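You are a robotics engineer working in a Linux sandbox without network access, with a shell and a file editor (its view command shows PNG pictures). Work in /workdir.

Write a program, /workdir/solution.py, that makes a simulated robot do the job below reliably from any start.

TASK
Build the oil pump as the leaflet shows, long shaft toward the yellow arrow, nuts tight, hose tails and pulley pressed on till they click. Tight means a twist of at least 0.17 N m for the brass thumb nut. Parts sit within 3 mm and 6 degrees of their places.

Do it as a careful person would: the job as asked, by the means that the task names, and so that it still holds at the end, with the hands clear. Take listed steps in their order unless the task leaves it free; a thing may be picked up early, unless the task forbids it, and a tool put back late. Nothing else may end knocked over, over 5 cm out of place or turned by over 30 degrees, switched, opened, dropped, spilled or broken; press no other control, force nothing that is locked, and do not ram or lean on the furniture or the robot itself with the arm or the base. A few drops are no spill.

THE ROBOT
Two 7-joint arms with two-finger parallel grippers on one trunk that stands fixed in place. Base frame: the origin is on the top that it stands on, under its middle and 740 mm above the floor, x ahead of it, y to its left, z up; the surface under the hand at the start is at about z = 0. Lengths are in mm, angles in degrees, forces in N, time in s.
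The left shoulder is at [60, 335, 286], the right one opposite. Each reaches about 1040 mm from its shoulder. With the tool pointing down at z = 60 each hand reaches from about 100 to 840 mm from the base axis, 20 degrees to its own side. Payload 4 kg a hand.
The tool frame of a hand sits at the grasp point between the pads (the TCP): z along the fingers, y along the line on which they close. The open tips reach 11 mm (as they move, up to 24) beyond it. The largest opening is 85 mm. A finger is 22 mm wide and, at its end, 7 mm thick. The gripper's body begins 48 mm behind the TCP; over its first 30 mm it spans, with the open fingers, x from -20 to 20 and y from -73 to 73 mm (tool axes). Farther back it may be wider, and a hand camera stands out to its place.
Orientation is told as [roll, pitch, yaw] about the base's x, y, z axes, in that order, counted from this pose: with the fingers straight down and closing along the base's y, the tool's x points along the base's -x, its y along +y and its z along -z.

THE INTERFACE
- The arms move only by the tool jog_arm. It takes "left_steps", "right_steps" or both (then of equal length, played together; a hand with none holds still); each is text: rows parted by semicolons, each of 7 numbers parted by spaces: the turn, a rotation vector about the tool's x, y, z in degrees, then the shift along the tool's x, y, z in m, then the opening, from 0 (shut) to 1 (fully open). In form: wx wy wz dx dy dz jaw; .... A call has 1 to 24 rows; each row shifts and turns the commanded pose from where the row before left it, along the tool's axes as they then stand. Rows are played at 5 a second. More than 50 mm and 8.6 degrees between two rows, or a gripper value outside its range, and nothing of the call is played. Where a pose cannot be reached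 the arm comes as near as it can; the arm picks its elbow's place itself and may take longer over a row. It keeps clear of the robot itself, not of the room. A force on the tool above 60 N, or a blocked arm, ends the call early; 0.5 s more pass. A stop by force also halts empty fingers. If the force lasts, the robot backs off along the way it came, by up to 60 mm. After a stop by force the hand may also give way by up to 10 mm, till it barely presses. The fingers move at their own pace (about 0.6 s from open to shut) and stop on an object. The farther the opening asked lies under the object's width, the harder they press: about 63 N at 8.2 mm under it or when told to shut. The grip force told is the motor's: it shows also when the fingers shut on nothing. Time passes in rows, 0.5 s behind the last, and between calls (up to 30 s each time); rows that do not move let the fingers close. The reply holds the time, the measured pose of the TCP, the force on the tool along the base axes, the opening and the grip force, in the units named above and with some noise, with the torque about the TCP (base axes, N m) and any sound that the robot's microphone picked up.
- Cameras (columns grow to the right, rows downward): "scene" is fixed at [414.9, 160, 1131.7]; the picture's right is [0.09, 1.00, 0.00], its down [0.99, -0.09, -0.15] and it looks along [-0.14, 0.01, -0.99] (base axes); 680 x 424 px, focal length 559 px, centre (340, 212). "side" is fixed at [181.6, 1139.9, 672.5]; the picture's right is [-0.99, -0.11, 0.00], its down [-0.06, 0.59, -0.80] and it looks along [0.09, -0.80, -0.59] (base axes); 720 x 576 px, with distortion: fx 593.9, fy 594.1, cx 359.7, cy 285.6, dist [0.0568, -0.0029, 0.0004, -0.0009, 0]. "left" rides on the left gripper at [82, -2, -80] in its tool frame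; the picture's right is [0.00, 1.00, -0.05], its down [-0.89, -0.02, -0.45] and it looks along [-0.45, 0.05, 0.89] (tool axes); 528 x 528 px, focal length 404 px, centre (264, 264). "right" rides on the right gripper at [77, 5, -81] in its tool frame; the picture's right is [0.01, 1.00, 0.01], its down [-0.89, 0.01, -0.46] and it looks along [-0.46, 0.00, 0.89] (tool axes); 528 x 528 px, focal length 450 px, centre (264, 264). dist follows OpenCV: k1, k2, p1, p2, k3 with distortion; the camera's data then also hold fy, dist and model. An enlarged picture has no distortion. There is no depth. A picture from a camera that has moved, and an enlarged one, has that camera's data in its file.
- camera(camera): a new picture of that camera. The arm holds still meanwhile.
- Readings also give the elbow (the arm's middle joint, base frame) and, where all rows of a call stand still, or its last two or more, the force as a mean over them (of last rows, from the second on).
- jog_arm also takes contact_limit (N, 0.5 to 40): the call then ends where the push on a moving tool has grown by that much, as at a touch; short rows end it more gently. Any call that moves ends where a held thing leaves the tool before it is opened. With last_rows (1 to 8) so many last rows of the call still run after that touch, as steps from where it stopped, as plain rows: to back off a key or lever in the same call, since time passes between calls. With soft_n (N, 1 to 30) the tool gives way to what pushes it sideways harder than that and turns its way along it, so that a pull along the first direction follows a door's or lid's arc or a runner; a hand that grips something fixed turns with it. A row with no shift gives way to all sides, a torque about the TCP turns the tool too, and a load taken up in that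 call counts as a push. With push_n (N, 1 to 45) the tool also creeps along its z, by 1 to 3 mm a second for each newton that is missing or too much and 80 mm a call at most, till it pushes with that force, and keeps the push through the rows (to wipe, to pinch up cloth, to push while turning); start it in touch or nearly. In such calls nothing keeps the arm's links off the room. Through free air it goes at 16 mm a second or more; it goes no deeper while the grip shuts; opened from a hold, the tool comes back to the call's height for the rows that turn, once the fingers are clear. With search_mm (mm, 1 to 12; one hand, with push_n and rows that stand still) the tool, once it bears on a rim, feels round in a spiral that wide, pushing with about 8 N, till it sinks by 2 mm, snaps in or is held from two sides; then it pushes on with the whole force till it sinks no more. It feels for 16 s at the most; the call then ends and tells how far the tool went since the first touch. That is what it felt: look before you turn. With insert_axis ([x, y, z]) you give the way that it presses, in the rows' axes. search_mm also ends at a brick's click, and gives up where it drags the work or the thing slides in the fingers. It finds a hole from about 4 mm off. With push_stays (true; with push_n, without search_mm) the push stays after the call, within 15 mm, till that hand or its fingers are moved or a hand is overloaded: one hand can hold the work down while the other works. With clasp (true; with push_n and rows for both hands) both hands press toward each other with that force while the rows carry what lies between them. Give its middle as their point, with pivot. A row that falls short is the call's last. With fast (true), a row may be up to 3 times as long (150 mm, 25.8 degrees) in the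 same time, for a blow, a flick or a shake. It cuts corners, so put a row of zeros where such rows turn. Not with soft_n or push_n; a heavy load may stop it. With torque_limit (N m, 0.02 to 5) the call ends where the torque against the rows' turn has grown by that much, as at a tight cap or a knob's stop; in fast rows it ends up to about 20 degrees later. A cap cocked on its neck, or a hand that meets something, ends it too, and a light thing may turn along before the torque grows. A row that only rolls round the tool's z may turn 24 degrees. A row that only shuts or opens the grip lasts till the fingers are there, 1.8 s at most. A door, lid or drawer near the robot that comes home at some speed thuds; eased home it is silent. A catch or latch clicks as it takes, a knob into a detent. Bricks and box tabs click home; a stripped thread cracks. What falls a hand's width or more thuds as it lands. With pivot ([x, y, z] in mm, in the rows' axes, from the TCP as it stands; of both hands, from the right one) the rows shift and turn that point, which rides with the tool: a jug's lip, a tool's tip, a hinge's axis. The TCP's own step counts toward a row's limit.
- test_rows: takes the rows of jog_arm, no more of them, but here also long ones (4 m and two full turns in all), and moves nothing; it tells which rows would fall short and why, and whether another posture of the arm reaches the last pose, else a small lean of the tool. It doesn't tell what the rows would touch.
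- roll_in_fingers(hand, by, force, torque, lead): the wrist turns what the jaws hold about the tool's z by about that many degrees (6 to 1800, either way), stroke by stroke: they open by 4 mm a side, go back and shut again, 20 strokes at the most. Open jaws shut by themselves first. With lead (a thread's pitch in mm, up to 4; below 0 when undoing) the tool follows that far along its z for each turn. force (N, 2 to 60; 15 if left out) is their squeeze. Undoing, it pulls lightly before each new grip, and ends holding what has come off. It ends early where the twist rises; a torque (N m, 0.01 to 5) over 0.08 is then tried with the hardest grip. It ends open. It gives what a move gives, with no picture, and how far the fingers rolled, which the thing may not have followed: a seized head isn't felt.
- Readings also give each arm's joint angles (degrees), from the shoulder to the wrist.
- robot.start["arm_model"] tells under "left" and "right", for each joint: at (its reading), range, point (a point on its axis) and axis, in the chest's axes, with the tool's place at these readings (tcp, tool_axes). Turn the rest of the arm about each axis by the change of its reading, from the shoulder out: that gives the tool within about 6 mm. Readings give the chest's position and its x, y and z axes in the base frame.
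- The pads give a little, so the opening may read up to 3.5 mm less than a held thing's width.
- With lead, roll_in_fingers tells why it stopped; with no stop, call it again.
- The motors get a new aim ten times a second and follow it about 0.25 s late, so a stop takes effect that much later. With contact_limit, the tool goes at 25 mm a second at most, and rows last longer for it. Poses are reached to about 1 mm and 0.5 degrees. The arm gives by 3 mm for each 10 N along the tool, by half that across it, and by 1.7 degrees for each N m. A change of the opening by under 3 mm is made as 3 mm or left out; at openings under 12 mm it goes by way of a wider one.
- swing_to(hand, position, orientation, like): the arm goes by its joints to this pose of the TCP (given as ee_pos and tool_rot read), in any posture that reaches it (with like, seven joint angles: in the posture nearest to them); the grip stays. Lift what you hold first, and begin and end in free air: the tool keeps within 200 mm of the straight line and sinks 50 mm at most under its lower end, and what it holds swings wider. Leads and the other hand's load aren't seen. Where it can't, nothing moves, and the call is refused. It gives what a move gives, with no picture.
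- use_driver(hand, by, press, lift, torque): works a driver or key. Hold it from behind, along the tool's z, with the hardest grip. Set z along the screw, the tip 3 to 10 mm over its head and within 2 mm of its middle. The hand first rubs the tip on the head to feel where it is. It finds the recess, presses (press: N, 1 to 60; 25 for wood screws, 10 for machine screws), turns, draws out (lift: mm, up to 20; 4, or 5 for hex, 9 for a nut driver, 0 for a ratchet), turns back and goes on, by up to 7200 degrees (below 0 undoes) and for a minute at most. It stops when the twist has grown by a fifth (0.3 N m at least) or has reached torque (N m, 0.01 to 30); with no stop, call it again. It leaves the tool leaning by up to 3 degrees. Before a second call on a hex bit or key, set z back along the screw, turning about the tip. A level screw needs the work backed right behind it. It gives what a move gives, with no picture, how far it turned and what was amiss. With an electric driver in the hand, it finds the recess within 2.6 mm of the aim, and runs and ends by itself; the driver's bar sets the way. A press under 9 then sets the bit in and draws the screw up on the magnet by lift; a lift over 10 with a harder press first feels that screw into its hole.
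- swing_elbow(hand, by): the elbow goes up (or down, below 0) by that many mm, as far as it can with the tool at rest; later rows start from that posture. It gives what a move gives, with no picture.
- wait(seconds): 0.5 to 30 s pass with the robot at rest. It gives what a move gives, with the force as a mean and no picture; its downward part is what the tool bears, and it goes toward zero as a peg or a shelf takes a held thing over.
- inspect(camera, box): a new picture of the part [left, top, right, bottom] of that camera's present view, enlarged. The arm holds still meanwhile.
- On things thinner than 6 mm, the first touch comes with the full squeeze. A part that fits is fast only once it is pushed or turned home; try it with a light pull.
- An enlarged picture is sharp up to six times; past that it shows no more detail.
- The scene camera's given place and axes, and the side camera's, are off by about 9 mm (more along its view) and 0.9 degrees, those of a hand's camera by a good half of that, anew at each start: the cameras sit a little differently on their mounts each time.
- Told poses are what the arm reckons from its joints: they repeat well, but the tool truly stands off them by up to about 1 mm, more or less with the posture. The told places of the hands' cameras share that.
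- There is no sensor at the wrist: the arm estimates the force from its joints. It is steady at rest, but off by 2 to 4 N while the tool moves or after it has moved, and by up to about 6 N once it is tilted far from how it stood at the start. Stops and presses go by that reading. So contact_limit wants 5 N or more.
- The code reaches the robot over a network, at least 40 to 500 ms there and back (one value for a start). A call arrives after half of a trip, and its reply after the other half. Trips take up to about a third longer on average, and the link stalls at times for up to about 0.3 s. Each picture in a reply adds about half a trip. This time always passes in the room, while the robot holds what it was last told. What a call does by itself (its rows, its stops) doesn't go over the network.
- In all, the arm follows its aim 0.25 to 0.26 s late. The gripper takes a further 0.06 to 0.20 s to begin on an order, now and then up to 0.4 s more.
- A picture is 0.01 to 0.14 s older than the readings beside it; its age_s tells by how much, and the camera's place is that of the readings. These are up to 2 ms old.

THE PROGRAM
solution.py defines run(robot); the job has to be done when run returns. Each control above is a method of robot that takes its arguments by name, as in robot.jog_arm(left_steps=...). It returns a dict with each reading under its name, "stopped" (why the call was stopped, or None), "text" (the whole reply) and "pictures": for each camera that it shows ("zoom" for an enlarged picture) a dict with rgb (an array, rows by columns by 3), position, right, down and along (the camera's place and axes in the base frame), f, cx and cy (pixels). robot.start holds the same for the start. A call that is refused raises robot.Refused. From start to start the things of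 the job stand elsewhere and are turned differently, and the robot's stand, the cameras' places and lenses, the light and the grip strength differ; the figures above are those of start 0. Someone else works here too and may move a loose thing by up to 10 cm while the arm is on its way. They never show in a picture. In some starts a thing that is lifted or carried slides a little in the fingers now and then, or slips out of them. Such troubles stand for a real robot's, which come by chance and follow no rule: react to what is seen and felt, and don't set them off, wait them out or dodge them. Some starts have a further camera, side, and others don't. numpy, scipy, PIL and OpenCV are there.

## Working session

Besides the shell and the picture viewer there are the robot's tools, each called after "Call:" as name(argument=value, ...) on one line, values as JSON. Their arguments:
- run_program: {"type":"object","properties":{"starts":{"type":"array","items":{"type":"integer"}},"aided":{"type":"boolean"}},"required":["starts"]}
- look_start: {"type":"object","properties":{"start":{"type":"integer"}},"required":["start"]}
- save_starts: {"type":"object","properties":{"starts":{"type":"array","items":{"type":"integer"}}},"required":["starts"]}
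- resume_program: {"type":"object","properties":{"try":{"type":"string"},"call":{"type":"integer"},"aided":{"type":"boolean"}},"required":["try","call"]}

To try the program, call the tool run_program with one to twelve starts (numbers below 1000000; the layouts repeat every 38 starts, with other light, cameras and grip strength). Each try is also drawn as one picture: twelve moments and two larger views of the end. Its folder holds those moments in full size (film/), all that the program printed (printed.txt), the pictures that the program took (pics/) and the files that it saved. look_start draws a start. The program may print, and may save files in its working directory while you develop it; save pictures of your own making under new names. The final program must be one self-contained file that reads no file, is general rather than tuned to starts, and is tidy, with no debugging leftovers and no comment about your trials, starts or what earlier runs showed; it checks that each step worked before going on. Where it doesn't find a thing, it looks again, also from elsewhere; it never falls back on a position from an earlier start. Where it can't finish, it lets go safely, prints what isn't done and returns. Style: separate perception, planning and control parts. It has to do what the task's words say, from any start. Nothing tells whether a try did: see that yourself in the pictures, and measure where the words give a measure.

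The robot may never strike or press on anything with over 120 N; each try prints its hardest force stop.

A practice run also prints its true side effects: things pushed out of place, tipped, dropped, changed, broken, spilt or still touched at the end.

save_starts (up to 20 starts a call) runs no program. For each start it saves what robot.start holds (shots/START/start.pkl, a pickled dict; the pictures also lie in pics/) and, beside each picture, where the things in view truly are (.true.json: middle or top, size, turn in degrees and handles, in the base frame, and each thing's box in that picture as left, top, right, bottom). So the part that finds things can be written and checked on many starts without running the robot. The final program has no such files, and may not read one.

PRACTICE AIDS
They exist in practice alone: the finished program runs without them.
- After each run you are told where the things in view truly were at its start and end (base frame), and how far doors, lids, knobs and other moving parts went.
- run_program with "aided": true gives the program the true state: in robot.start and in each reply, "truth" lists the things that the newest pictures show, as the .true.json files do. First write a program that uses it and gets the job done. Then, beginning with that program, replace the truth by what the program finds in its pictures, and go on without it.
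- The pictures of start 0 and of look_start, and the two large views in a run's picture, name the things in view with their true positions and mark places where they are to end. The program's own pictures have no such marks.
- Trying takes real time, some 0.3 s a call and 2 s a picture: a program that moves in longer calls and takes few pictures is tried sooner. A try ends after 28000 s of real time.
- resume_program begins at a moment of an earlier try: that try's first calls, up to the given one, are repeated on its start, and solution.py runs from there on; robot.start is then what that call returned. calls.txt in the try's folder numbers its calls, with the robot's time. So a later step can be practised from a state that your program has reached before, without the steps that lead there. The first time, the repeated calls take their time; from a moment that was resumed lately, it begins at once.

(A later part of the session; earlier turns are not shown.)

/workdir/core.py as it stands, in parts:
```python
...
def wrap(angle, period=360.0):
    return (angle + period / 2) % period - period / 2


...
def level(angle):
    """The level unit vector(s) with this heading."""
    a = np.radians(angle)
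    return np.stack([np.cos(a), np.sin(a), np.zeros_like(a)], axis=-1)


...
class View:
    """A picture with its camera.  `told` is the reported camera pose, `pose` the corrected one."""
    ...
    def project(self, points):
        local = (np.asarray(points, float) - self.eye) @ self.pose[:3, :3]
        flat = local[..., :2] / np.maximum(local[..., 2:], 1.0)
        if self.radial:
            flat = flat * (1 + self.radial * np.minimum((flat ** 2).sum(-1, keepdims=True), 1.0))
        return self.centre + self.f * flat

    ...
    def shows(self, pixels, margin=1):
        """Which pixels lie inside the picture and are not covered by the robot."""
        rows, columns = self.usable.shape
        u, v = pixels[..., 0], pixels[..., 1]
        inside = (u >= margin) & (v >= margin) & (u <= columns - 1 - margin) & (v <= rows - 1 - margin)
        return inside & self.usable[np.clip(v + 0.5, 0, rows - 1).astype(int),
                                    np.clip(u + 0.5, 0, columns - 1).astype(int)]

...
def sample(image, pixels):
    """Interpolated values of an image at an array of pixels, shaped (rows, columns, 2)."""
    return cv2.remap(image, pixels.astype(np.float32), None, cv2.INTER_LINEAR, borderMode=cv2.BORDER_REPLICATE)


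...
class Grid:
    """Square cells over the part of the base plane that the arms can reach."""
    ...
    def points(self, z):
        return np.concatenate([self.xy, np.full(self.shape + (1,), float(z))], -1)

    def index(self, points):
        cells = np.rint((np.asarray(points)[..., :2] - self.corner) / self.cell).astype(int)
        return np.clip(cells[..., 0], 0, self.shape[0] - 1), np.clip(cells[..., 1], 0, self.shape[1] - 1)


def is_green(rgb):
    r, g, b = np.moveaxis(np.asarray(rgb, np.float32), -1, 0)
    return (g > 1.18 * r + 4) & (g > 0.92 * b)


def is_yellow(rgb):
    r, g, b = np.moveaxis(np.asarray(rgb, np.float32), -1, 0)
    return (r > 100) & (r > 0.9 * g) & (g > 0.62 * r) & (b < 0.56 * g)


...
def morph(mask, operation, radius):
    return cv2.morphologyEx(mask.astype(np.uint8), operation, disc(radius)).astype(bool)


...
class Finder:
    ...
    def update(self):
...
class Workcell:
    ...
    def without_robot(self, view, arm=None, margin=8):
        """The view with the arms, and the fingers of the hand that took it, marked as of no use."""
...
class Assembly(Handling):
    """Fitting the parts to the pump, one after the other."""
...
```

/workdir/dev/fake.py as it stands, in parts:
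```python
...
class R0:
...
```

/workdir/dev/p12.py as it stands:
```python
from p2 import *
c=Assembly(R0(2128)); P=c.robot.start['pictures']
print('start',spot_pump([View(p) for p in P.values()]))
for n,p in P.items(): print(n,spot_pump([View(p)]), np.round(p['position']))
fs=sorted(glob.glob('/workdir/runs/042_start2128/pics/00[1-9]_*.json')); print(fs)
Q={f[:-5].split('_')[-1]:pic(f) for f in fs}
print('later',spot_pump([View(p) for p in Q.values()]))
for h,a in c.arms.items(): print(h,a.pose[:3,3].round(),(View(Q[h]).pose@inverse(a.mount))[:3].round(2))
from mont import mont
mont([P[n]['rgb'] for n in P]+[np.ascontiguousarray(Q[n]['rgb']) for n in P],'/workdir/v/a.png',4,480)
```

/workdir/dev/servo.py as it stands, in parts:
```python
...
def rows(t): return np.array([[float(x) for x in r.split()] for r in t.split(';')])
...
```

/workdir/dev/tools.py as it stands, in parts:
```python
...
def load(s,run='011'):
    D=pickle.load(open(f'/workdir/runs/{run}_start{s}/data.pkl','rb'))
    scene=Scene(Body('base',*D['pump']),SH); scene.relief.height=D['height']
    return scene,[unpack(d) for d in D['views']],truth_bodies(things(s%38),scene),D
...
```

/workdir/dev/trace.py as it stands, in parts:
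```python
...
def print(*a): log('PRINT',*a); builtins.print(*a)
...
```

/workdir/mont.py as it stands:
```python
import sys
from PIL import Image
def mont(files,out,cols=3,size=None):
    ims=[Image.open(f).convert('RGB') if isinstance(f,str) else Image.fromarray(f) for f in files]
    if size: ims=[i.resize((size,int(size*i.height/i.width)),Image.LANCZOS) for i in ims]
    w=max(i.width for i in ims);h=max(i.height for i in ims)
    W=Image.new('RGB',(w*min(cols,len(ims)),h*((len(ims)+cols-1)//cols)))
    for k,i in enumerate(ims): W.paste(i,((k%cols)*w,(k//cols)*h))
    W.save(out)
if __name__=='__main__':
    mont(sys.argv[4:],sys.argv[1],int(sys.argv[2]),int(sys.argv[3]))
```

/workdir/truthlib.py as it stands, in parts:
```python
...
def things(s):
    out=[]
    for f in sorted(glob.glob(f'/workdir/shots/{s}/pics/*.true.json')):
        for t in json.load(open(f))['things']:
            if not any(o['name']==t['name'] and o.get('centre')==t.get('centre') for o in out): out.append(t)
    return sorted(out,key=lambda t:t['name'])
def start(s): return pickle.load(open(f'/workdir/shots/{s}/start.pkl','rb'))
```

View /workdir/v/a.png

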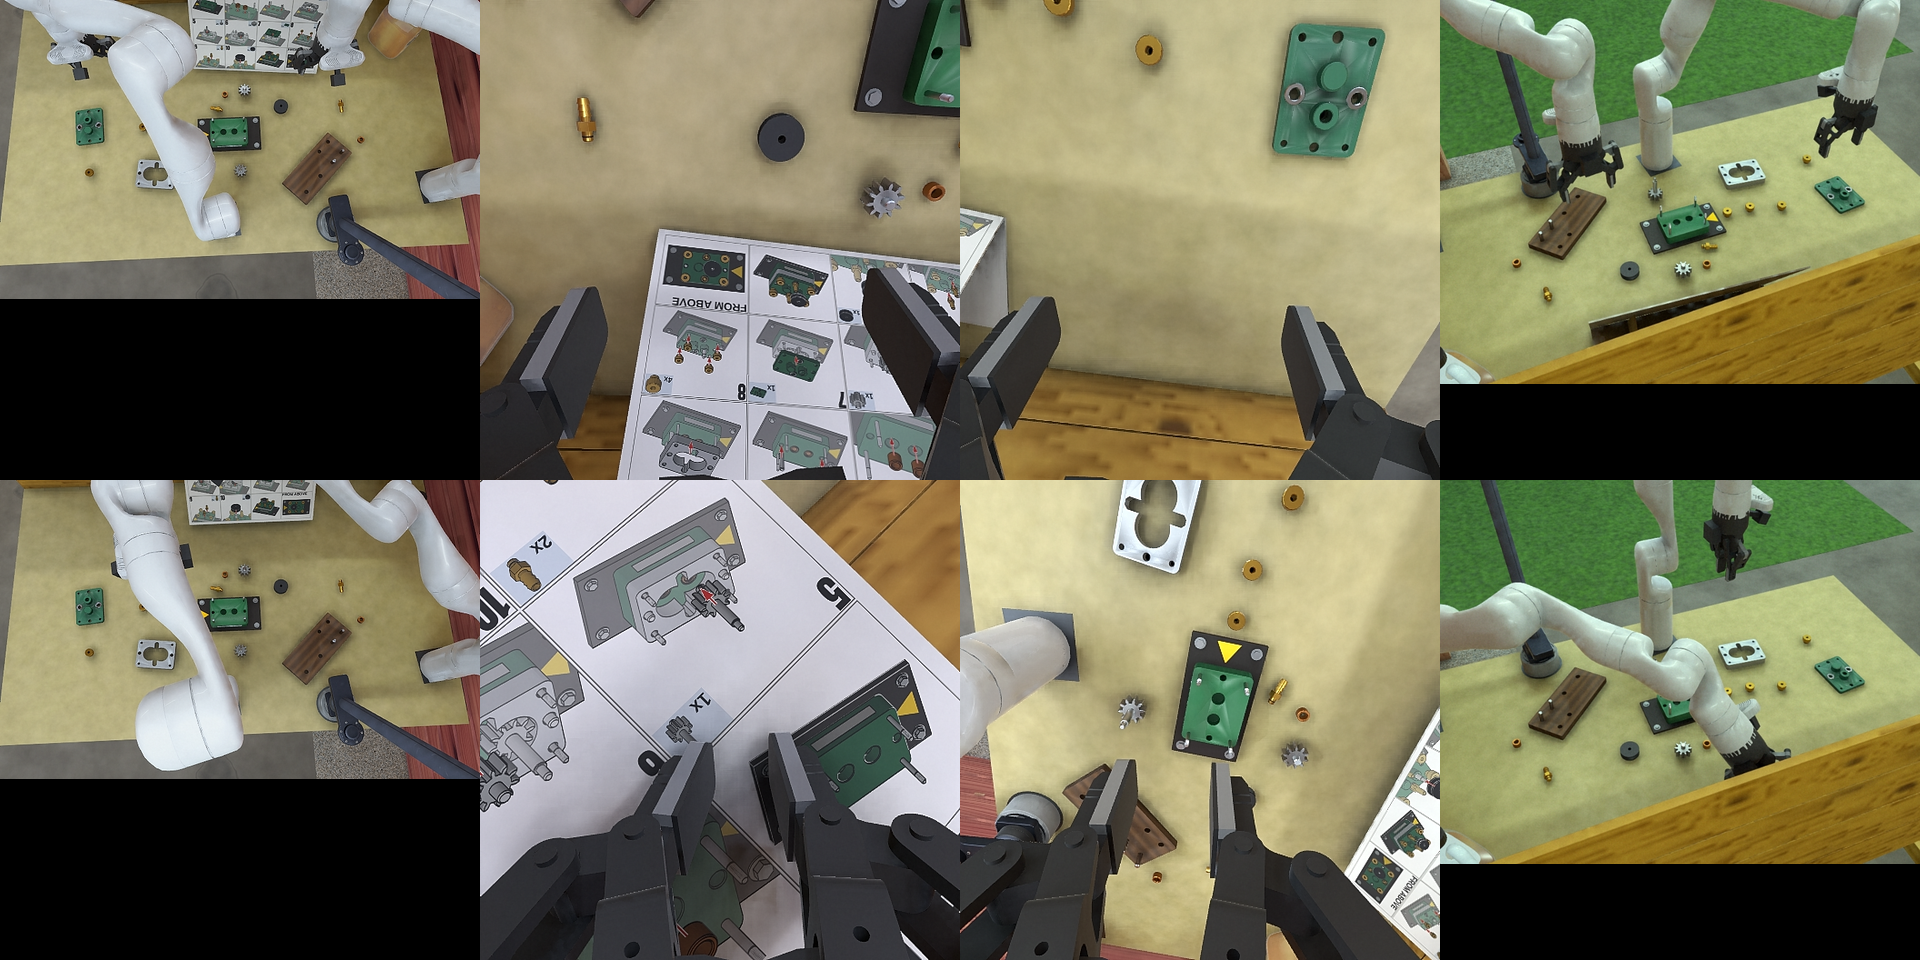

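```bash
cd /workdir && export OMP_NUM_THREADS=1; ls shots | wc -l; cat truthlib.py; grep -n "def load" -A16 dev/tools.py; python3 -c "
from truthlib import *
print([t['name'] for t in things(2128)])"; sed -n '/^class View/,/^def stitched/p' core.py | head -90
```

```text
143
import json,glob,pickle
def things(s):
    out=[]
    for f in sorted(glob.glob(f'/workdir/shots/{s}/pics/*.true.json')):
        for t in json.load(open(f))['things']:
            if not any(o['name']==t['name'] and o.get('centre')==t.get('centre') for o in out): out.append(t)
    return sorted(out,key=lambda t:t['name'])
def start(s): return pickle.load(open(f'/workdir/shots/{s}/start.pkl','rb'))
60:def load(s,run='011'):
61-    D=pickle.load(open(f'/workdir/runs/{run}_start{s}/data.pkl','rb'))
62-    scene=Scene(Body('base',*D['pump']),SH); scene.relief.height=D['height']
63-    return scene,[unpack(d) for d in D['views']],truth_bodies(things(s%38),scene),D
64-S11=[2,3,5,10,11,13,18,19,24,25,34,36]
['belt pulley', 'brass thumb nut', 'brass thumb nut', 'brass thumb nut', 'brass thumb nut', 'bronze bush', 'bronze bush', 'dowel pin', 'dowel pin', 'gear case', 'hose tail', 'hose tail', 'long shaft gear', 'oil pump leaflet', 'pump cover', 'short shaft gear']
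class View:
    """A picture with its camera.  `told` is the reported camera pose, `pose` the corrected one."""

    def __init__(self, picture, correction=None):
        self.rgb = np.ascontiguousarray(picture["rgb"], np.uint8)
        self.f = float(picture["f"])
        self.centre = np.array([picture["cx"], picture["cy"]], float) - 0.5
        self.radial = float(picture["dist"][0]) if picture.get("dist") is not None else 0.0
        u, _, vt = np.linalg.svd(np.column_stack([picture[k] for k in ("right", "down", "along")]))
        self.told = pose(picture["position"], u @ vt)
        self.pose = self.told if correction is None else self.told @ correction
        self.usable = np.ones(self.rgb.shape[:2], bool)
        self._smooth = {}

    @property
    def eye(self):
        return self.pose[:3, 3]

    def seen_from(self, camera):
        """The same picture with another camera pose."""
        other = copy.copy(self)
        other.pose = camera
        return other

    def marked(self, mask):
        """The same view with a mask's outline made plain."""
        other = copy.copy(self)
        other.rgb, other._smooth = self.rgb.copy(), {}
        other.rgb[mask, 2] = 255
        return other

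    def project(self, points):
        local = (np.asarray(points, float) - self.eye) @ self.pose[:3, :3]
        flat = local[..., :2] / np.maximum(local[..., 2:], 1.0)
        if self.radial:
            flat = flat * (1 + self.radial * np.minimum((flat ** 2).sum(-1, keepdims=True), 1.0))
        return self.centre + self.f * flat

    def rays(self, pixels):
        flat = (np.asarray(pixels, float) - self.centre) / self.f
        return np.concatenate([flat, np.ones_like(flat[..., :1])], -1) @ self.pose[:3, :3].T

    def around(self, pixel, radius):
        """The mask of a disc."""
        blank = np.zeros(self.usable.shape, np.uint8)
        return cv2.circle(blank, np.rint(pixel).astype(int).tolist(), int(radius), 1, -1).astype(bool)

    def at_height(self, pixels, z):
        """The points at height z that these pixels show."""
        rays = self.rays(pixels)
        return self.eye + rays * (z - self.eye[2]) / np.minimum(rays[..., 2:], -1e-3)

    def pixels_per_mm(self, point):
        return self.f / max((np.asarray(point) - self.eye) @ self.pose[:3, 2], 1.0)

    def shows(self, pixels, margin=1):
        """Which pixels lie inside the picture and are not covered by the robot."""
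        rows, columns = self.usable.shape
        u, v = pixels[..., 0], pixels[..., 1]
        inside = (u >= margin) & (v >= margin) & (u <= columns - 1 - margin) & (v <= rows - 1 - margin)
        return inside & self.usable[np.clip(v + 0.5, 0, rows - 1).astype(int),
                                    np.clip(u + 0.5, 0, columns - 1).astype(int)]

    def cover(self, bodies, margin=0.0):
        """The mask of the pixels that these bodies, grown by a margin in mm, cover."""
        mask = np.zeros(self.usable.shape, np.uint8)
        for body in bodies:
            pixels = np.clip(self.project(body.skin), -2e4, 2e4)
            stroke = round(2 * margin * min(self.pixels_per_mm(body.middle), 40))
            for corners in np.split(np.rint(pixels).astype(np.int32), body.shape.rims[1:]):
                hull = cv2.convexHull(corners)
                cv2.fillConvexPoly(mask, hull, 1)
                if stroke:
                    cv2.polylines(mask, [hull], True, 1, stroke)
        return mask.astype(bool)

    def hide_spheres(self, centres, radii):
        for centre, radius in zip(centres, radii):
            if (centre - self.eye) @ self.pose[:3, 2] > 2 * radius:
                self.usable = self.usable & ~self.around(self.project(centre), radius * self.pixels_per_mm(centre))

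    def smooth(self, sigma):
        """The blurred picture on a square-root scale, which evens out edges in light and shade."""
        if sigma not in self._smooth:
            self._smooth = dict(list(self._smooth.items())[-1:])      # keeps two at a time
            self._smooth[sigma] = cv2.GaussianBlur(16 * np.sqrt(self.rgb.astype(np.float32) + 8), (0, 0), sigma)
        return self._smooth[sigma]


def sample(image, pixels):
```

Call:
save_starts(starts=[3000,3001,3002,3003,3004,3005,3006,3007,3008,3009,3010,3011,3012,3013,3014,3015,3016,3017,3018,3019])

```text
shots/3000: start.pkl, pics/000_scene.true.json, pics/000_right.true.json, pics/000_left.true.json, pics/000_side.true.json
shots/3001: start.pkl, pics/000_scene.true.json, pics/000_right.true.json, pics/000_left.true.json, pics/000_side.true.json
shots/3002: start.pkl, pics/000_scene.true.json, pics/000_right.true.json, pics/000_left.true.json, pics/000_side.true.json
shots/3003: start.pkl, pics/000_scene.true.json, pics/000_right.true.json, pics/000_left.true.json, pics/000_side.true.json
shots/3004: start.pkl, pics/000_scene.true.json, pics/000_right.true.json, pics/000_left.true.json, pics/000_side.true.json
shots/3005: start.pkl, pics/000_scene.true.json, pics/000_right.true.json, pics/000_left.true.json, pics/000_side.true.json
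shots/3006: start.pkl, pics/000_scene.true.json, pics/000_right.true.json, pics/000_left.true.json, pics/000_side.true.json
shots/3007: start.pkl, pics/000_scene.true.json, pics/000_right.true.json, pics/000_left.true.json, pics/000_side.true.json
shots/3008: start.pkl, pics/000_scene.true.json, pics/000_right.true.json, pics/000_left.true.json, pics/000_side.true.json
shots/3009: start.pkl, pics/000_scene.true.json, pics/000_right.true.json, pics/000_left.true.json, pics/000_side.true.json
shots/3010: start.pkl, pics/000_scene.true.json, pics/000_right.true.json, pics/000_left.true.json, pics/000_side.true.json
shots/3011: start.pkl, pics/000_scene.true.json, pics/000_right.true.json, pics/000_left.true.json, pics/000_side.true.json
shots/3012: start.pkl, pics/000_scene.true.json, pics/000_right.true.json, pics/000_left.true.json, pics/000_side.true.json
shots/3013: start.pkl, pics/000_scene.true.json, pics/000_right.true.json, pics/000_left.true.json, pics/000_side.true.json
shots/3014: start.pkl, pics/000_scene.true.json, pics/000_right.true.json, pics/000_left.true.json, pics/000_side.true.json
shots/3015: start.pkl, pics/000_scene.true.json, pics/000_right.true.json, pics/000_left.true.json, pics/000_side.true.json
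shots/3016: start.pkl, pics/000_scene.true.json, pics/000_right.true.json, pics/000_left.true.json, pics/000_side.true.json
shots/3017: start.pkl, pics/000_scene.true.json, pics/000_right.true.json, pics/000_left.true.json, pics/000_side.true.json
shots/3018: start.pkl, pics/000_scene.true.json, pics/000_right.true.json, pics/000_left.true.json, pics/000_side.true.json
shots/3019: start.pkl, pics/000_scene.true.json, pics/000_right.true.json, pics/000_left.true.json, pics/000_side.true.json
```

```bash
cd /workdir && export OMP_NUM_THREADS=1; cat > dev/p13.py <<'E'
# margin of the rough search for the base: true peak against best false peak
from fake import *
import os
G=Grid(5.0)
span=np.arange(-26,27)*G.cell; dx,dy=np.meshgrid(span,span,indexing='ij')
def layers(view,small):
    value=view.rgb.max(-1); dark=(value<0.45*np.median(value))&(np.ptp(view.rgb,axis=-1)<22)
    E,S=[],[]
    for mask,z in ((is_green(view.rgb),25),(dark,2),(is_yellow(view.rgb),2)):
        px=view.project(G.points(z)); S.append(view.shows(px)); E.append(sample(mask.astype(np.float32),px)*S[-1])
    return np.float32(E),np.array(S)
def scores(E):
    out=[]
    for yaw in range(0,360,10):
        c,s,_=level(yaw); u,v=dx*c+dy*s,dy*c-dx*s
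        block=(abs(u)<58)&(abs(v)<43); plate=(abs(u)<100)&(abs(v)<55)&(abs(u)>62); arrow=np.hypot(u-85,v)<18
        out.append(np.prod([cv2.filter2D(e,-1,np.float32(k/k.sum())) for e,k in zip(E,(block,plate&~arrow,arrow))],0))
    return np.array(out)
def peak(S):
    y,i,j=np.unravel_index(S.argmax(),S.shape); return float(S.max()),*G.xy[i,j],y*10.
def prepared(s):
    f=f'/tmp/spot/{s}.npz'
    if not os.path.exists(f):
        c=Assembly(R0(s)); P=c.robot.start['pictures']
        raw=[layers(View(p),0) for p in P.values()]
        msk=[layers(c.without_robot(View(p),c.arms.get(n),0),0) for n,p in P.items()]
        np.savez_compressed(f,E=np.float16([r[0] for r in raw]),S=[r[1] for r in raw],M=[r[1] for r in msk],names=list(P))
    D=np.load(f); return np.float32(D['E']),D['S'],D['M'],list(D['names'])
ST=sorted(int(d) for d in os.listdir('/workdir/shots') if d.isdigit())
def reference():
    if not os.path.exists('/tmp/spot/ref.pkl'):
        R={}
        for s in ST: R.setdefault(s%38,[]).append(peak(scores(prepared(s)[0].max(0)))[1:])
        pickle.dump(R,open('/tmp/spot/ref.pkl','wb'))
    return pickle.load(open('/tmp/spot/ref.pkl','rb'))
def split(S,ref):
    near=(np.linalg.norm(G.xy-ref[:2],axis=-1)<60)[None]&(abs(wrap(np.arange(0,360,10)-ref[2]))<45)[:,None,None]
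    return peak(S*near),peak(S*~near)
if __name__=='__main__':
    os.makedirs('/tmp/spot',exist_ok=True); t=time.time(); R=reference()
    for l,v in sorted(R.items()): print(l,np.median(v,0).tolist(),len(v),np.ptp(v,axis=0).tolist(),end=' | ')
    print(time.time()-t)
E
cd dev && python3 p13.py
```

```text
0 [335.0, 265.0, 90.0] 6 [535.0, 40.0, 70.0] | 1 [327.5, 100.0, 90.0] 6 [20.0, 25.0, 10.0] | 2 [270.0, -27.5, 90.0] 6 [10.0, 20.0, 0.0] | 3 [310.0, 105.0, 90.0] 5 [30.0, 10.0, 10.0] | 4 [325.0, 10.0, 90.0] 6 [15.0, 25.0, 0.0] | 5 [430.0, -245.0, 140.0] 6 [15.0, 30.0, 0.0] | 6 [315.0, 105.0, 90.0] 5 [10.0, 15.0, 0.0] | 7 [305.0, -10.0, 90.0] 5 [25.0, 20.0, 0.0] | 8 [300.0, -40.0, 90.0] 5 [15.0, 20.0, 10.0] | 9 [290.0, -100.0, 90.0] 5 [25.0, 20.0, 10.0] | 10 [270.0, 250.0, 90.0] 6 [15.0, 20.0, 0.0] | 11 [320.0, -40.0, 90.0] 5 [10.0, 5.0, 0.0] | 12 [320.0, 80.0, 90.0] 5 [20.0, 10.0, 10.0] | 13 [300.0, -270.0, 90.0] 5 [10.0, 15.0, 0.0] | 14 [275.0, -65.0, 90.0] 5 [25.0, 10.0, 0.0] | 15 [295.0, 15.0, 90.0] 5 [5.0, 15.0, 0.0] | 16 [265.0, -17.5, 90.0] 6 [30.0, 30.0, 10.0] | 17 [245.0, 5.0, 100.0] 5 [30.0, 20.0, 10.0] | 18 [475.0, -60.0, 180.0] 5 [10.0, 5.0, 10.0] | 19 [330.0, -220.0, 90.0] 5 [25.0, 5.0, 50.0] | 20 [320.0, -12.5, 90.0] 4 [10.0, 30.0, 10.0] | 21 [317.5, 105.0, 85.0] 4 [15.0, 10.0, 10.0] | 22 [290.0, -57.5, 90.0] 4 [20.0, 20.0, 0.0] | 23 [315.0, -90.0, 90.0] 4 [25.0, 5.0, 10.0] | 24 [280.0, 65.0, 90.0] 3 [20.0, 25.0, 10.0] | 25 [280.0, 60.0, 90.0] 3 [5.0, 10.0, 0.0] | 26 [287.5, 30.0, 90.0] 2 [5.0, 10.0, 0.0] | 27 [310.0, -32.5, 90.0] 2 [0.0, 5.0, 0.0] | 28 [292.5, -87.5, 90.0] 2 [15.0, 15.0, 0.0] | 29 [312.5, -42.5, 90.0] 2 [5.0, 15.0, 0.0] | 30 [305.0, 10.0, 90.0] 3 [15.0, 35.0, 0.0] | 31 [280.0, -225.0, 90.0] 4 [15.0, 5.0, 0.0] | 32 [300.0, -70.0, 90.0] 2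 [20.0, 10.0, 0.0] | 33 [310.0, -95.0, 90.0] 3 [15.0, 5.0, 0.0] | 34 [525.0, -15.0, 180.0] 5 [35.0, 5.0, 0.0] | 35 [325.0, 80.0, 90.0] 2 [0.0, 0.0, 0.0] | 36 [302.5, 12.5, 90.0] 4 [20.0, 10.0, 0.0] | 37 [265.0, 30.0, 90.0] 3 [5.0, 15.0, 0.0] | 170.0609836578369
```

```bash
cd /workdir && export OMP_NUM_THREADS=1; grep -n "def expanses" -A8 core.py; cat > dev/p14.py <<'E'
from p13 import *
cv2.setNumThreads(1)
R=reference()
def hat(e,r): return e*~morph(morph(e>0.5,cv2.MORPH_OPEN,r),cv2.MORPH_DILATE,1)
def hats(E): return np.array([[hat(e[0],14),e[1],hat(e[2],4)] for e in E])
def mean(E,M,k=0): return (E*M).sum(0)/np.maximum(M.sum(0),1+k)
V={'A':lambda E,S,M:E.max(0),
   'C':lambda E,S,M:mean(E,M),
   'D':lambda E,S,M:(hats(E)*M).max(0),
   'E':lambda E,S,M:mean(hats(E),M),
   'F':lambda E,S,M:mean(hats(E),M|(S&(E>0.5)&(np.arange(3)!=1)[:,None,None]))}
out={}
for s in ST[int(sys.argv[1])::2]:
    E,S,M,names=prepared(s); ref=np.median(R[s%38],0)
    out[s]={k:split(scores(np.float32(f(E,S,M))),ref) for k,f in V.items()}
pickle.dump(out,open(f'/tmp/spot/o{sys.argv[1]}.pkl','wb'))
E
cat > dev/p15.py <<'E'
import pickle,numpy as np
O={}
for i in (0,1): O.update(pickle.load(open(f'/tmp/spot/o{i}.pkl','rb')))
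for k in next(iter(O.values())):
    T=np.array([o[k][0][0] for o in O.values()]); F=np.array([o[k][1][0] for o in O.values()]); S=np.array(list(O))
    print(k,len(S),'true pct',np.percentile(T,[0,2,5,10,50]).round(3),'false pct',np.percentile(F,[50,90,98,100]).round(3))
    for i in np.argsort(T/(F+1e-4))[:6]: print('   ',S[i],S[i]%38,round(T[i],3),np.round(O[S[i]][k][1],3).tolist())
E
cd dev && (python3 p14.py 0 & python3 p14.py 1; wait) && python3 p15.py
```

```text
1258:def expanses(mask, radius):
1259-    """The parts of a mask that hold a disc of this radius."""
1260-    return depth_in(depth_in(mask) <= radius) < 0.97 * radius
1261-
1262-
1263-def lying_poses(kind, tilt):
1264-    """The rotations in which a thing is tried at this tilt."""
1265-    period = PARTS[kind].period if kind in PARTS else 180
1266-    step, upright = 3 if SHAPES[kind].reach > 60 else 6, tilt % 180 == 0
A 163 true pct [0.12  0.182 0.301 0.379 0.653] false pct [0.173 0.304 0.427 0.585]
    2128 0 0.39 [0.496, 865.0, 270.0, 150.0]
    95 19 0.12 [0.12, 340.0, -220.0, 40.0]
    36 36 0.176 [0.156, 785.0, -115.0, 160.0]
    2 2 0.382 [0.335, 255.0, -10.0, 250.0]
    1141 1 0.695 [0.585, 930.0, 140.0, 70.0]
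    76 0 0.355 [0.294, 345.0, 255.0, 40.0]
C 163 true pct [0.036 0.058 0.076 0.093 0.227] false pct [0.044 0.089 0.163 0.248]
    95 19 0.037 [0.056, 310.0, -215.0, 240.0]
    98 22 0.113 [0.167, 955.0, 120.0, 70.0]
    3000 36 0.056 [0.07, 830.0, 50.0, 70.0]
    1141 1 0.173 [0.199, 1195.0, -560.0, 90.0]
    36 36 0.067 [0.076, 835.0, 90.0, 100.0]
    4 4 0.186 [0.188, 950.0, -5.0, 60.0]
D 163 true pct [0.106 0.182 0.294 0.375 0.645] false pct [0.156 0.284 0.348 0.393]
    95 19 0.106 [0.103, 340.0, -220.0, 40.0]
    2 2 0.382 [0.335, 255.0, -10.0, 250.0]
    76 0 0.353 [0.277, 345.0, 255.0, 40.0]
    57 19 0.319 [0.227, 310.0, -225.0, 240.0]
    1534 14 0.165 [0.108, 460.0, -105.0, 350.0]
    3016 14 0.584 [0.37, 400.0, -80.0, 0.0]
E 163 true pct [0.036 0.058 0.076 0.093 0.227] false pct [0.044 0.086 0.127 0.248]
    95 19 0.037 [0.056, 310.0, -215.0, 240.0]
    98 22 0.113 [0.167, 955.0, 120.0, 70.0]
    3000 36 0.056 [0.07, 830.0, 50.0, 70.0]
    4 4 0.186 [0.188, 950.0, -5.0, 60.0]
    8 8 0.288 [0.248, 1015.0, 165.0, 70.0]
    2 2 0.116 [0.095, 250.0, -15.0, 250.0]
F 163 true pct [0.036 0.058 0.077 0.093 0.229] false pct [0.045 0.086 0.127 0.248]
    98 22 0.113 [0.167, 955.0, 120.0, 70.0]
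    95 19 0.04 [0.058, 310.0, -215.0, 240.0]
    3000 36 0.056 [0.07, 830.0, 50.0, 70.0]
    4 4 0.186 [0.188, 950.0, -5.0, 60.0]
    8 8 0.288 [0.248, 1015.0, 165.0, 70.0]
    2 2 0.116 [0.095, 250.0, -15.0, 250.0]
```

```bash
cd /workdir && export OMP_NUM_THREADS=1; grep -n "def base_shape" -A28 core.py; grep -n -i "arrow\|is_yellow\|is_green" core.py; cat > dev/p16.py <<'E'
from p13 import *
from mont import mont
R=reference(); rows=[]
for s in map(int,sys.argv[1:]):
    c=Assembly(R0(s)); P=c.robot.start['pictures']; ref=np.median(R[s%38],0)
    g=np.stack(np.meshgrid(np.arange(150,-150,-2.)+ref[0],np.arange(150,-150,-2.)+ref[1],indexing='ij'),-1); g=np.dstack([g,np.full(g.shape[:2],2.)])
    row=[]
    for n in ('scene','side','left','right'):
        if n not in P: row+=[np.zeros((150,150,3),np.uint8)]*2; continue
        v=c.without_robot(View(P[n]),c.arms.get(n),0); px=v.project(g); value=v.rgb.max(-1)
        m=np.dstack([is_yellow(v.rgb),is_green(v.rgb),(value<0.45*np.median(value))&(np.ptp(v.rgb,axis=-1)<22)]).astype(np.uint8)*200
        row+=[sample(v.rgb,px)*View(P[n]).shows(px)[...,None],sample(m,px)*View(P[n]).shows(px)[...,None]+55*~v.shows(px)[...,None]]
    rows.append(np.hstack(row).astype(np.uint8))
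cv2.imwrite('/workdir/v/a.png',cv2.resize(np.vstack(rows),None,fx=1.4,fy=1.4)[...,::-1])
E
cd dev; python3 p16.py 2128 95 2 76 36 1534
```

```text
324:def base_shape():
325-    shape, plate = Shape(4.0), PLATE_HEIGHT - BASE_HEIGHT
326-    shape.prism(rectangle(105, 58, -BASE_HEIGHT), plate)
327-    shape.loop(rectangle(105, 58, plate))
328-    shape.prism(rectangle(61, 45, plate, 8), 0)
329-    shape.loop(rectangle(61.1, 45.1, 0, 8))
330-    for radius, places in ((10.15, SHAFTS), (5.05, DOWELS)):
331-        for at in places:
332-            shape.ring(radius, 0, at)
333-    shape.include(arrow_shape(), pose())
334-    shape.include(bolts_shape(), pose())
335-    return shape
336-
337-
338-def block_shape():
339-    shape = Shape(5.0)
340-    shape.prism(rectangle(115, 52, 0), BLOCK_HEIGHT)
341-    shape.loop(rectangle(115, 52, BLOCK_HEIGHT))
342-    shape.loop(rectangle(115, 52, 0))
343-    return shape
344-
345-
346-def turned_shape(profile, bore=None):
347-    shape = Shape()
348-    shape.revolve(profile)
349-    for _, z in (profile[0], profile[-1]) if bore else ():
350-        shape.ring(bore, z)
351-    return shape
352-
290:# The pump's frame: origin in the middle of the base's top face, x toward the yellow arrow.
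303:def arrow_shape():
333:    shape.include(arrow_shape(), pose())
423:    "arrow": arrow_shape(),
721:def is_green(rgb):
726:def is_yellow(rgb):
732:    """Rough (score, x, y, heading) of the green base on its black plate with the yellow arrow."""
738:        layers = ((is_green(view.rgb), 25), (dark, 2), (is_yellow(view.rgb), 2))
751:        arrow = np.hypot(u - 85, v) < 18
753:        for k, kernel in enumerate((block, plate & ~arrow, arrow)):
1288:    Family(("nut", "hose tail", "bush"), "brass", 26, 0.15, ("arrow",)),
1307:        trim = [Body(kind, scene.pump.pose, scene.pump.scale) for kind in ("arrow", "bolts")]
```

View /workdir/v/a.png

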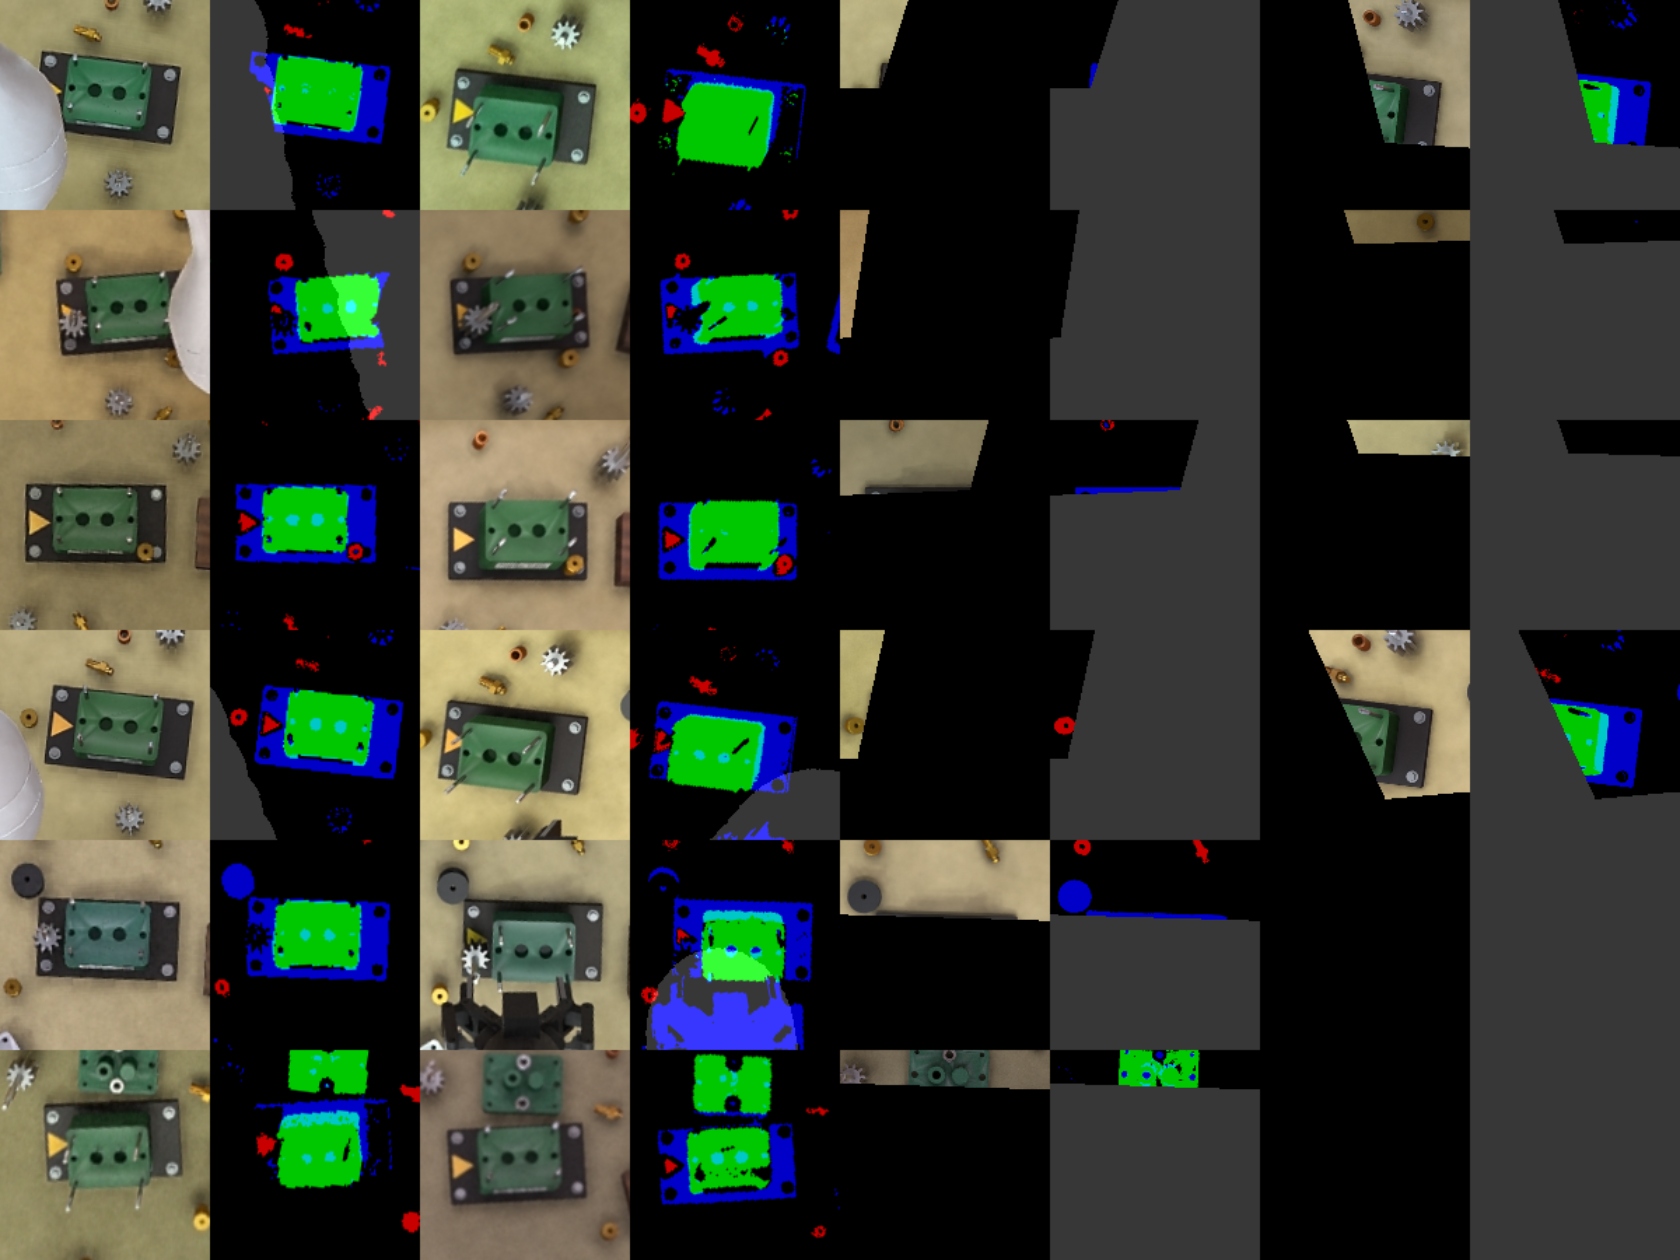

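```bash
cd /workdir && export OMP_NUM_THREADS=1; sed -n 303,310p core.py; cat > dev/p17.py <<'E'
from p13 import *
cv2.setNumThreads(1)
R=reference()
def lay(view):
    value=view.rgb.max(-1); green=is_green(view.rgb); m=np.median(value[view.usable])
    E,S=[],[]
    for mask,z in ((green,25),(value<0.55*m,2),((value>0.7*m)&~green,-5)):
        px=view.project(G.points(z)); S.append(view.shows(px)); E.append(sample(mask.astype(np.float32),px)*S[-1])
    return np.float32(E),np.array(S)
def K(yaw):
    c,s,_=level(yaw); u,v=abs(dx*c+dy*s),abs(dy*c-dx*s)
    beyond=np.maximum(u-100,v-55)
    return [np.float32(k/k.sum()) for k in ((u<58)&(v<43),(beyond<0)&(u>62),(beyond>3)&(beyond<25))]
KS=[K(y) for y in range(0,180,10)]
def sc(E): return np.array([np.prod([cv2.filter2D(e,-1,k)**p for e,k,p in zip(E,ks,(1,1,2))],0) for ks in KS])
def split2(S,ref):
    near=(np.linalg.norm(G.xy-ref[:2],axis=-1)<45)[None]&(abs(wrap(np.arange(0,180,10)-ref[2],180))<25)[:,None,None]
    far=(np.linalg.norm(G.xy-ref[:2],axis=-1)>70)[None]
    return peak(S*near),(peak(S*far) if peak(S)==peak(S*near) else peak(S))
out={}; noside=0
for s in ST[int(sys.argv[1])::2]:
    c=Assembly(R0(s)); P=c.robot.start['pictures']; ref=np.median(R[s%38],0); noside+='side' not in P
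    L={n:lay(c.without_robot(View(p),c.arms.get(n),0)) for n,p in P.items()}
    each={n:sc(l[0]) for n,l in L.items()}; o={}
    for tag,names in (('',list(P)),('-side',[n for n in P if n!='side'])):
        o['sum'+tag]=split2(sum(each[n] for n in names),ref)
        o['mean'+tag]=split2(sc(np.float32(sum(L[n][0] for n in names)/(sum(L[n][1]*1. for n in names)+0.2))),ref)
    out[s]=o
print('no side',noside)
pickle.dump(out,open(f'/tmp/spot/o{sys.argv[1]}.pkl','wb'))
E
cd dev && (python3 p17.py 0 & python3 p17.py 1; wait) && python3 p15.py
```

```text
def arrow_shape():
    shape, plate = Shape(4.0), PLATE_HEIGHT - BASE_HEIGHT
    corners = np.array([(67.6, 0, plate), (98.7, -18.5, plate), (98.7, 18.5, plate)])
    shape.prism(corners, plate + 1)
    shape.loop(corners + 1.8 * Z)
    return shape


no side 0
no side 0
sum 163 true pct [0.118 0.349 0.446 0.564 0.824] false pct [0.163 0.25  0.327 0.349]
    86 10 0.118 [0.136, 295.0, 290.0, 0.0]
    10 10 0.16 [0.11, 975.0, 185.0, 170.0]
    3 3 0.474 [0.309, 435.0, 245.0, 10.0]
    1181 3 0.331 [0.18, 385.0, 230.0, 40.0]
    2128 0 0.491 [0.238, -250.0, -60.0, 90.0]
    64 26 0.719 [0.329, 500.0, 310.0, 50.0]
mean 163 true pct [0.119 0.172 0.2   0.21  0.275] false pct [0.057 0.091 0.112 0.134]
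    2044 30 0.224 [0.11, 1180.0, -775.0, 160.0]
    2128 0 0.241 [0.113, -250.0, -60.0, 90.0]
    3 3 0.181 [0.084, 410.0, 235.0, 40.0]
    66 28 0.209 [0.094, 850.0, -10.0, 80.0]
    1534 14 0.119 [0.053, 340.0, -95.0, 30.0]
    1181 3 0.223 [0.098, 390.0, 235.0, 40.0]
sum-side 163 true pct [0.031 0.098 0.25  0.417 0.624] false pct [0.112 0.2   0.273 0.329]
    86 10 0.031 [0.089, 220.0, 570.0, 110.0]
    95 19 0.034 [0.087, 410.0, 40.0, 120.0]
    51 13 0.056 [0.072, 355.0, -220.0, 0.0]
    1150 10 0.08 [0.059, 765.0, 215.0, 30.0]
    3 3 0.402 [0.269, 440.0, 245.0, 10.0]
    1534 14 0.286 [0.171, 430.0, -85.0, 0.0]
mean-side 163 true pct [0.016 0.065 0.149 0.2   0.285] false pct [0.051 0.091 0.117 0.157]
    95 19 0.016 [0.033, 400.0, -10.0, 0.0]
    86 10 0.022 [0.043, 220.0, 570.0, 110.0]
    10 10 0.063 [0.045, 230.0, 190.0, 0.0]
    1150 10 0.056 [0.04, 770.0, 260.0, 40.0]
    66 28 0.18 [0.107, 855.0, -10.0, 70.0]
    3000 36 0.274 [0.157, 840.0, 50.0, 70.0]
```

```bash
cd /workdir && export OMP_NUM_THREADS=1; python3 - <<'E'
s=open('dev/p17.py').read()
a=s.index('def lay'); b=s.index('def split2')
s=s[:a]+'''def lay(view):
    value=view.rgb.max(-1); green=is_green(view.rgb); m=np.median(value[view.usable])
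    E,S=[],[]
    for mask,z in ((green,25),((value<0.6*m)&~green|(value<0.3*m),2),((value>0.7*m)&~green,-5),(is_yellow(view.rgb),2)):
        px=view.project(G.points(z)); S.append(view.shows(px)); E.append(sample(mask.astype(np.float32),px)*S[-1])
    return np.float32(E),np.array(S)
def K(yaw):
    c,s,_=level(yaw); u,v=dx*c+dy*s,dy*c-dx*s
    beyond=np.maximum(abs(u)-100,abs(v)-55)
    return [np.float32(k/k.sum()) for k in ((abs(u)<55)&(abs(v)<40),(beyond<-2)&(abs(u)>62),(beyond>6)&(beyond<25),np.hypot(u-85,v)<18)]
KS=[K(y) for y in range(0,360,10)]
prior=np.exp(-(np.linalg.norm(G.xy-(350,0),axis=-1)/550)**4)
def terms(E): return np.array([[cv2.filter2D(e,-1,k) for e,k in zip(E,ks)] for ks in KS]).transpose(1,0,2,3)
'''+s[b:s.index('out={}')]+'''out={}
def fold(S): return np.maximum(S[:18],S[18:])
for s in ST[int(sys.argv[1])::2]:
    c=Assembly(R0(s)); P=c.robot.start['pictures']; ref=np.median(R[s%38],0)
    L={n:lay(c.without_robot(View(p),c.arms.get(n),0)) for n,p in P.items()}; o={}
    for tag,names in (('',list(P)),('-side',[n for n in P if n!='side'])):
        g,d,p,y=terms(np.float32(sum(L[n][0] for n in names)/(sum(L[n][1]*1. for n in names)+0.1)))
        o['gddpp'+tag]=split2(fold(g*d*d*p*p*prior),ref)
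        S=g*g*d*d*p*p*(1+y)*prior
        o['ggddppy'+tag]=split2(fold(S),ref)
        k=peak(S)
        if abs(wrap(k[3]-ref[2]))>15: print(s,tag,np.round(k,3),ref)
    out[s]=o
pickle.dump(out,open(f'/tmp/spot/o{sys.argv[1]}.pkl','wb'))
'''
open('dev/p18.py','w').write(s)
E
cd dev && (python3 p18.py 0 & python3 p18.py 1; wait) && python3 p15.py
```

```text
10 -side [  0.034 255.    235.    270.   ] [270. 250.  90.]
48 -side [  0.06 285.   245.   270.  ] [270. 250.  90.]
86 -side [  0.005 295.    225.     20.   ] [270. 250.  90.]
95 -side [   0.004  365.    -210.       0.   ] [ 330. -220.   90.]
1150 -side [  0.02 265.   245.   270.  ] [270. 250.  90.]
gddpp 163 true pct [0.085 0.112 0.131 0.15  0.239] false pct [0.017 0.028 0.037 0.047]
    1541 21 0.192 [0.047, 345.0, 40.0, 0.0]
    2044 30 0.106 [0.024, 345.0, -50.0, 170.0]
    21 21 0.188 [0.042, 345.0, 40.0, 0.0]
    92 16 0.146 [0.03, 235.0, -95.0, 80.0]
    1534 14 0.085 [0.017, -120.0, -265.0, 80.0]
    97 21 0.102 [0.021, 345.0, 40.0, 0.0]
ggddppy 163 true pct [0.065 0.116 0.127 0.155 0.297] false pct [0.007 0.016 0.025 0.032]
    1534 14 0.065 [0.01, 345.0, -80.0, 60.0]
    3000 36 0.224 [0.032, 830.0, 50.0, 70.0]
    75 37 0.217 [0.023, 305.0, 190.0, 70.0]
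    1028 2 0.302 [0.029, 860.0, 135.0, 80.0]
    92 16 0.127 [0.012, 230.0, -80.0, 80.0]
    3 3 0.172 [0.016, 410.0, 235.0, 40.0]
gddpp-side 163 true pct [0.008 0.041 0.125 0.156 0.292] false pct [0.017 0.034 0.052 0.158]
    95 19 0.008 [0.012, 370.0, -210.0, 0.0]
    86 10 0.012 [0.013, 300.0, 240.0, 50.0]
    97 21 0.15 [0.158, 270.0, 100.0, 90.0]
    10 10 0.038 [0.014, 290.0, 180.0, 0.0]
    51 13 0.05 [0.015, 355.0, -220.0, 0.0]
    1150 10 0.033 [0.01, 580.0, 90.0, 110.0]
ggddppy-side 163 true pct [0.004 0.035 0.126 0.177 0.365] false pct [0.007 0.019 0.033 0.072]
    86 10 0.005 [0.005, 295.0, 225.0, 20.0]
    95 19 0.004 [0.004, 365.0, -210.0, 0.0]
    3000 36 0.241 [0.072, 835.0, 50.0, 70.0]
    1150 10 0.02 [0.003, 785.0, 265.0, 60.0]
    97 21 0.184 [0.033, 250.0, 85.0, 110.0]
    90 14 0.143 [0.024, 360.0, -85.0, 20.0]
```

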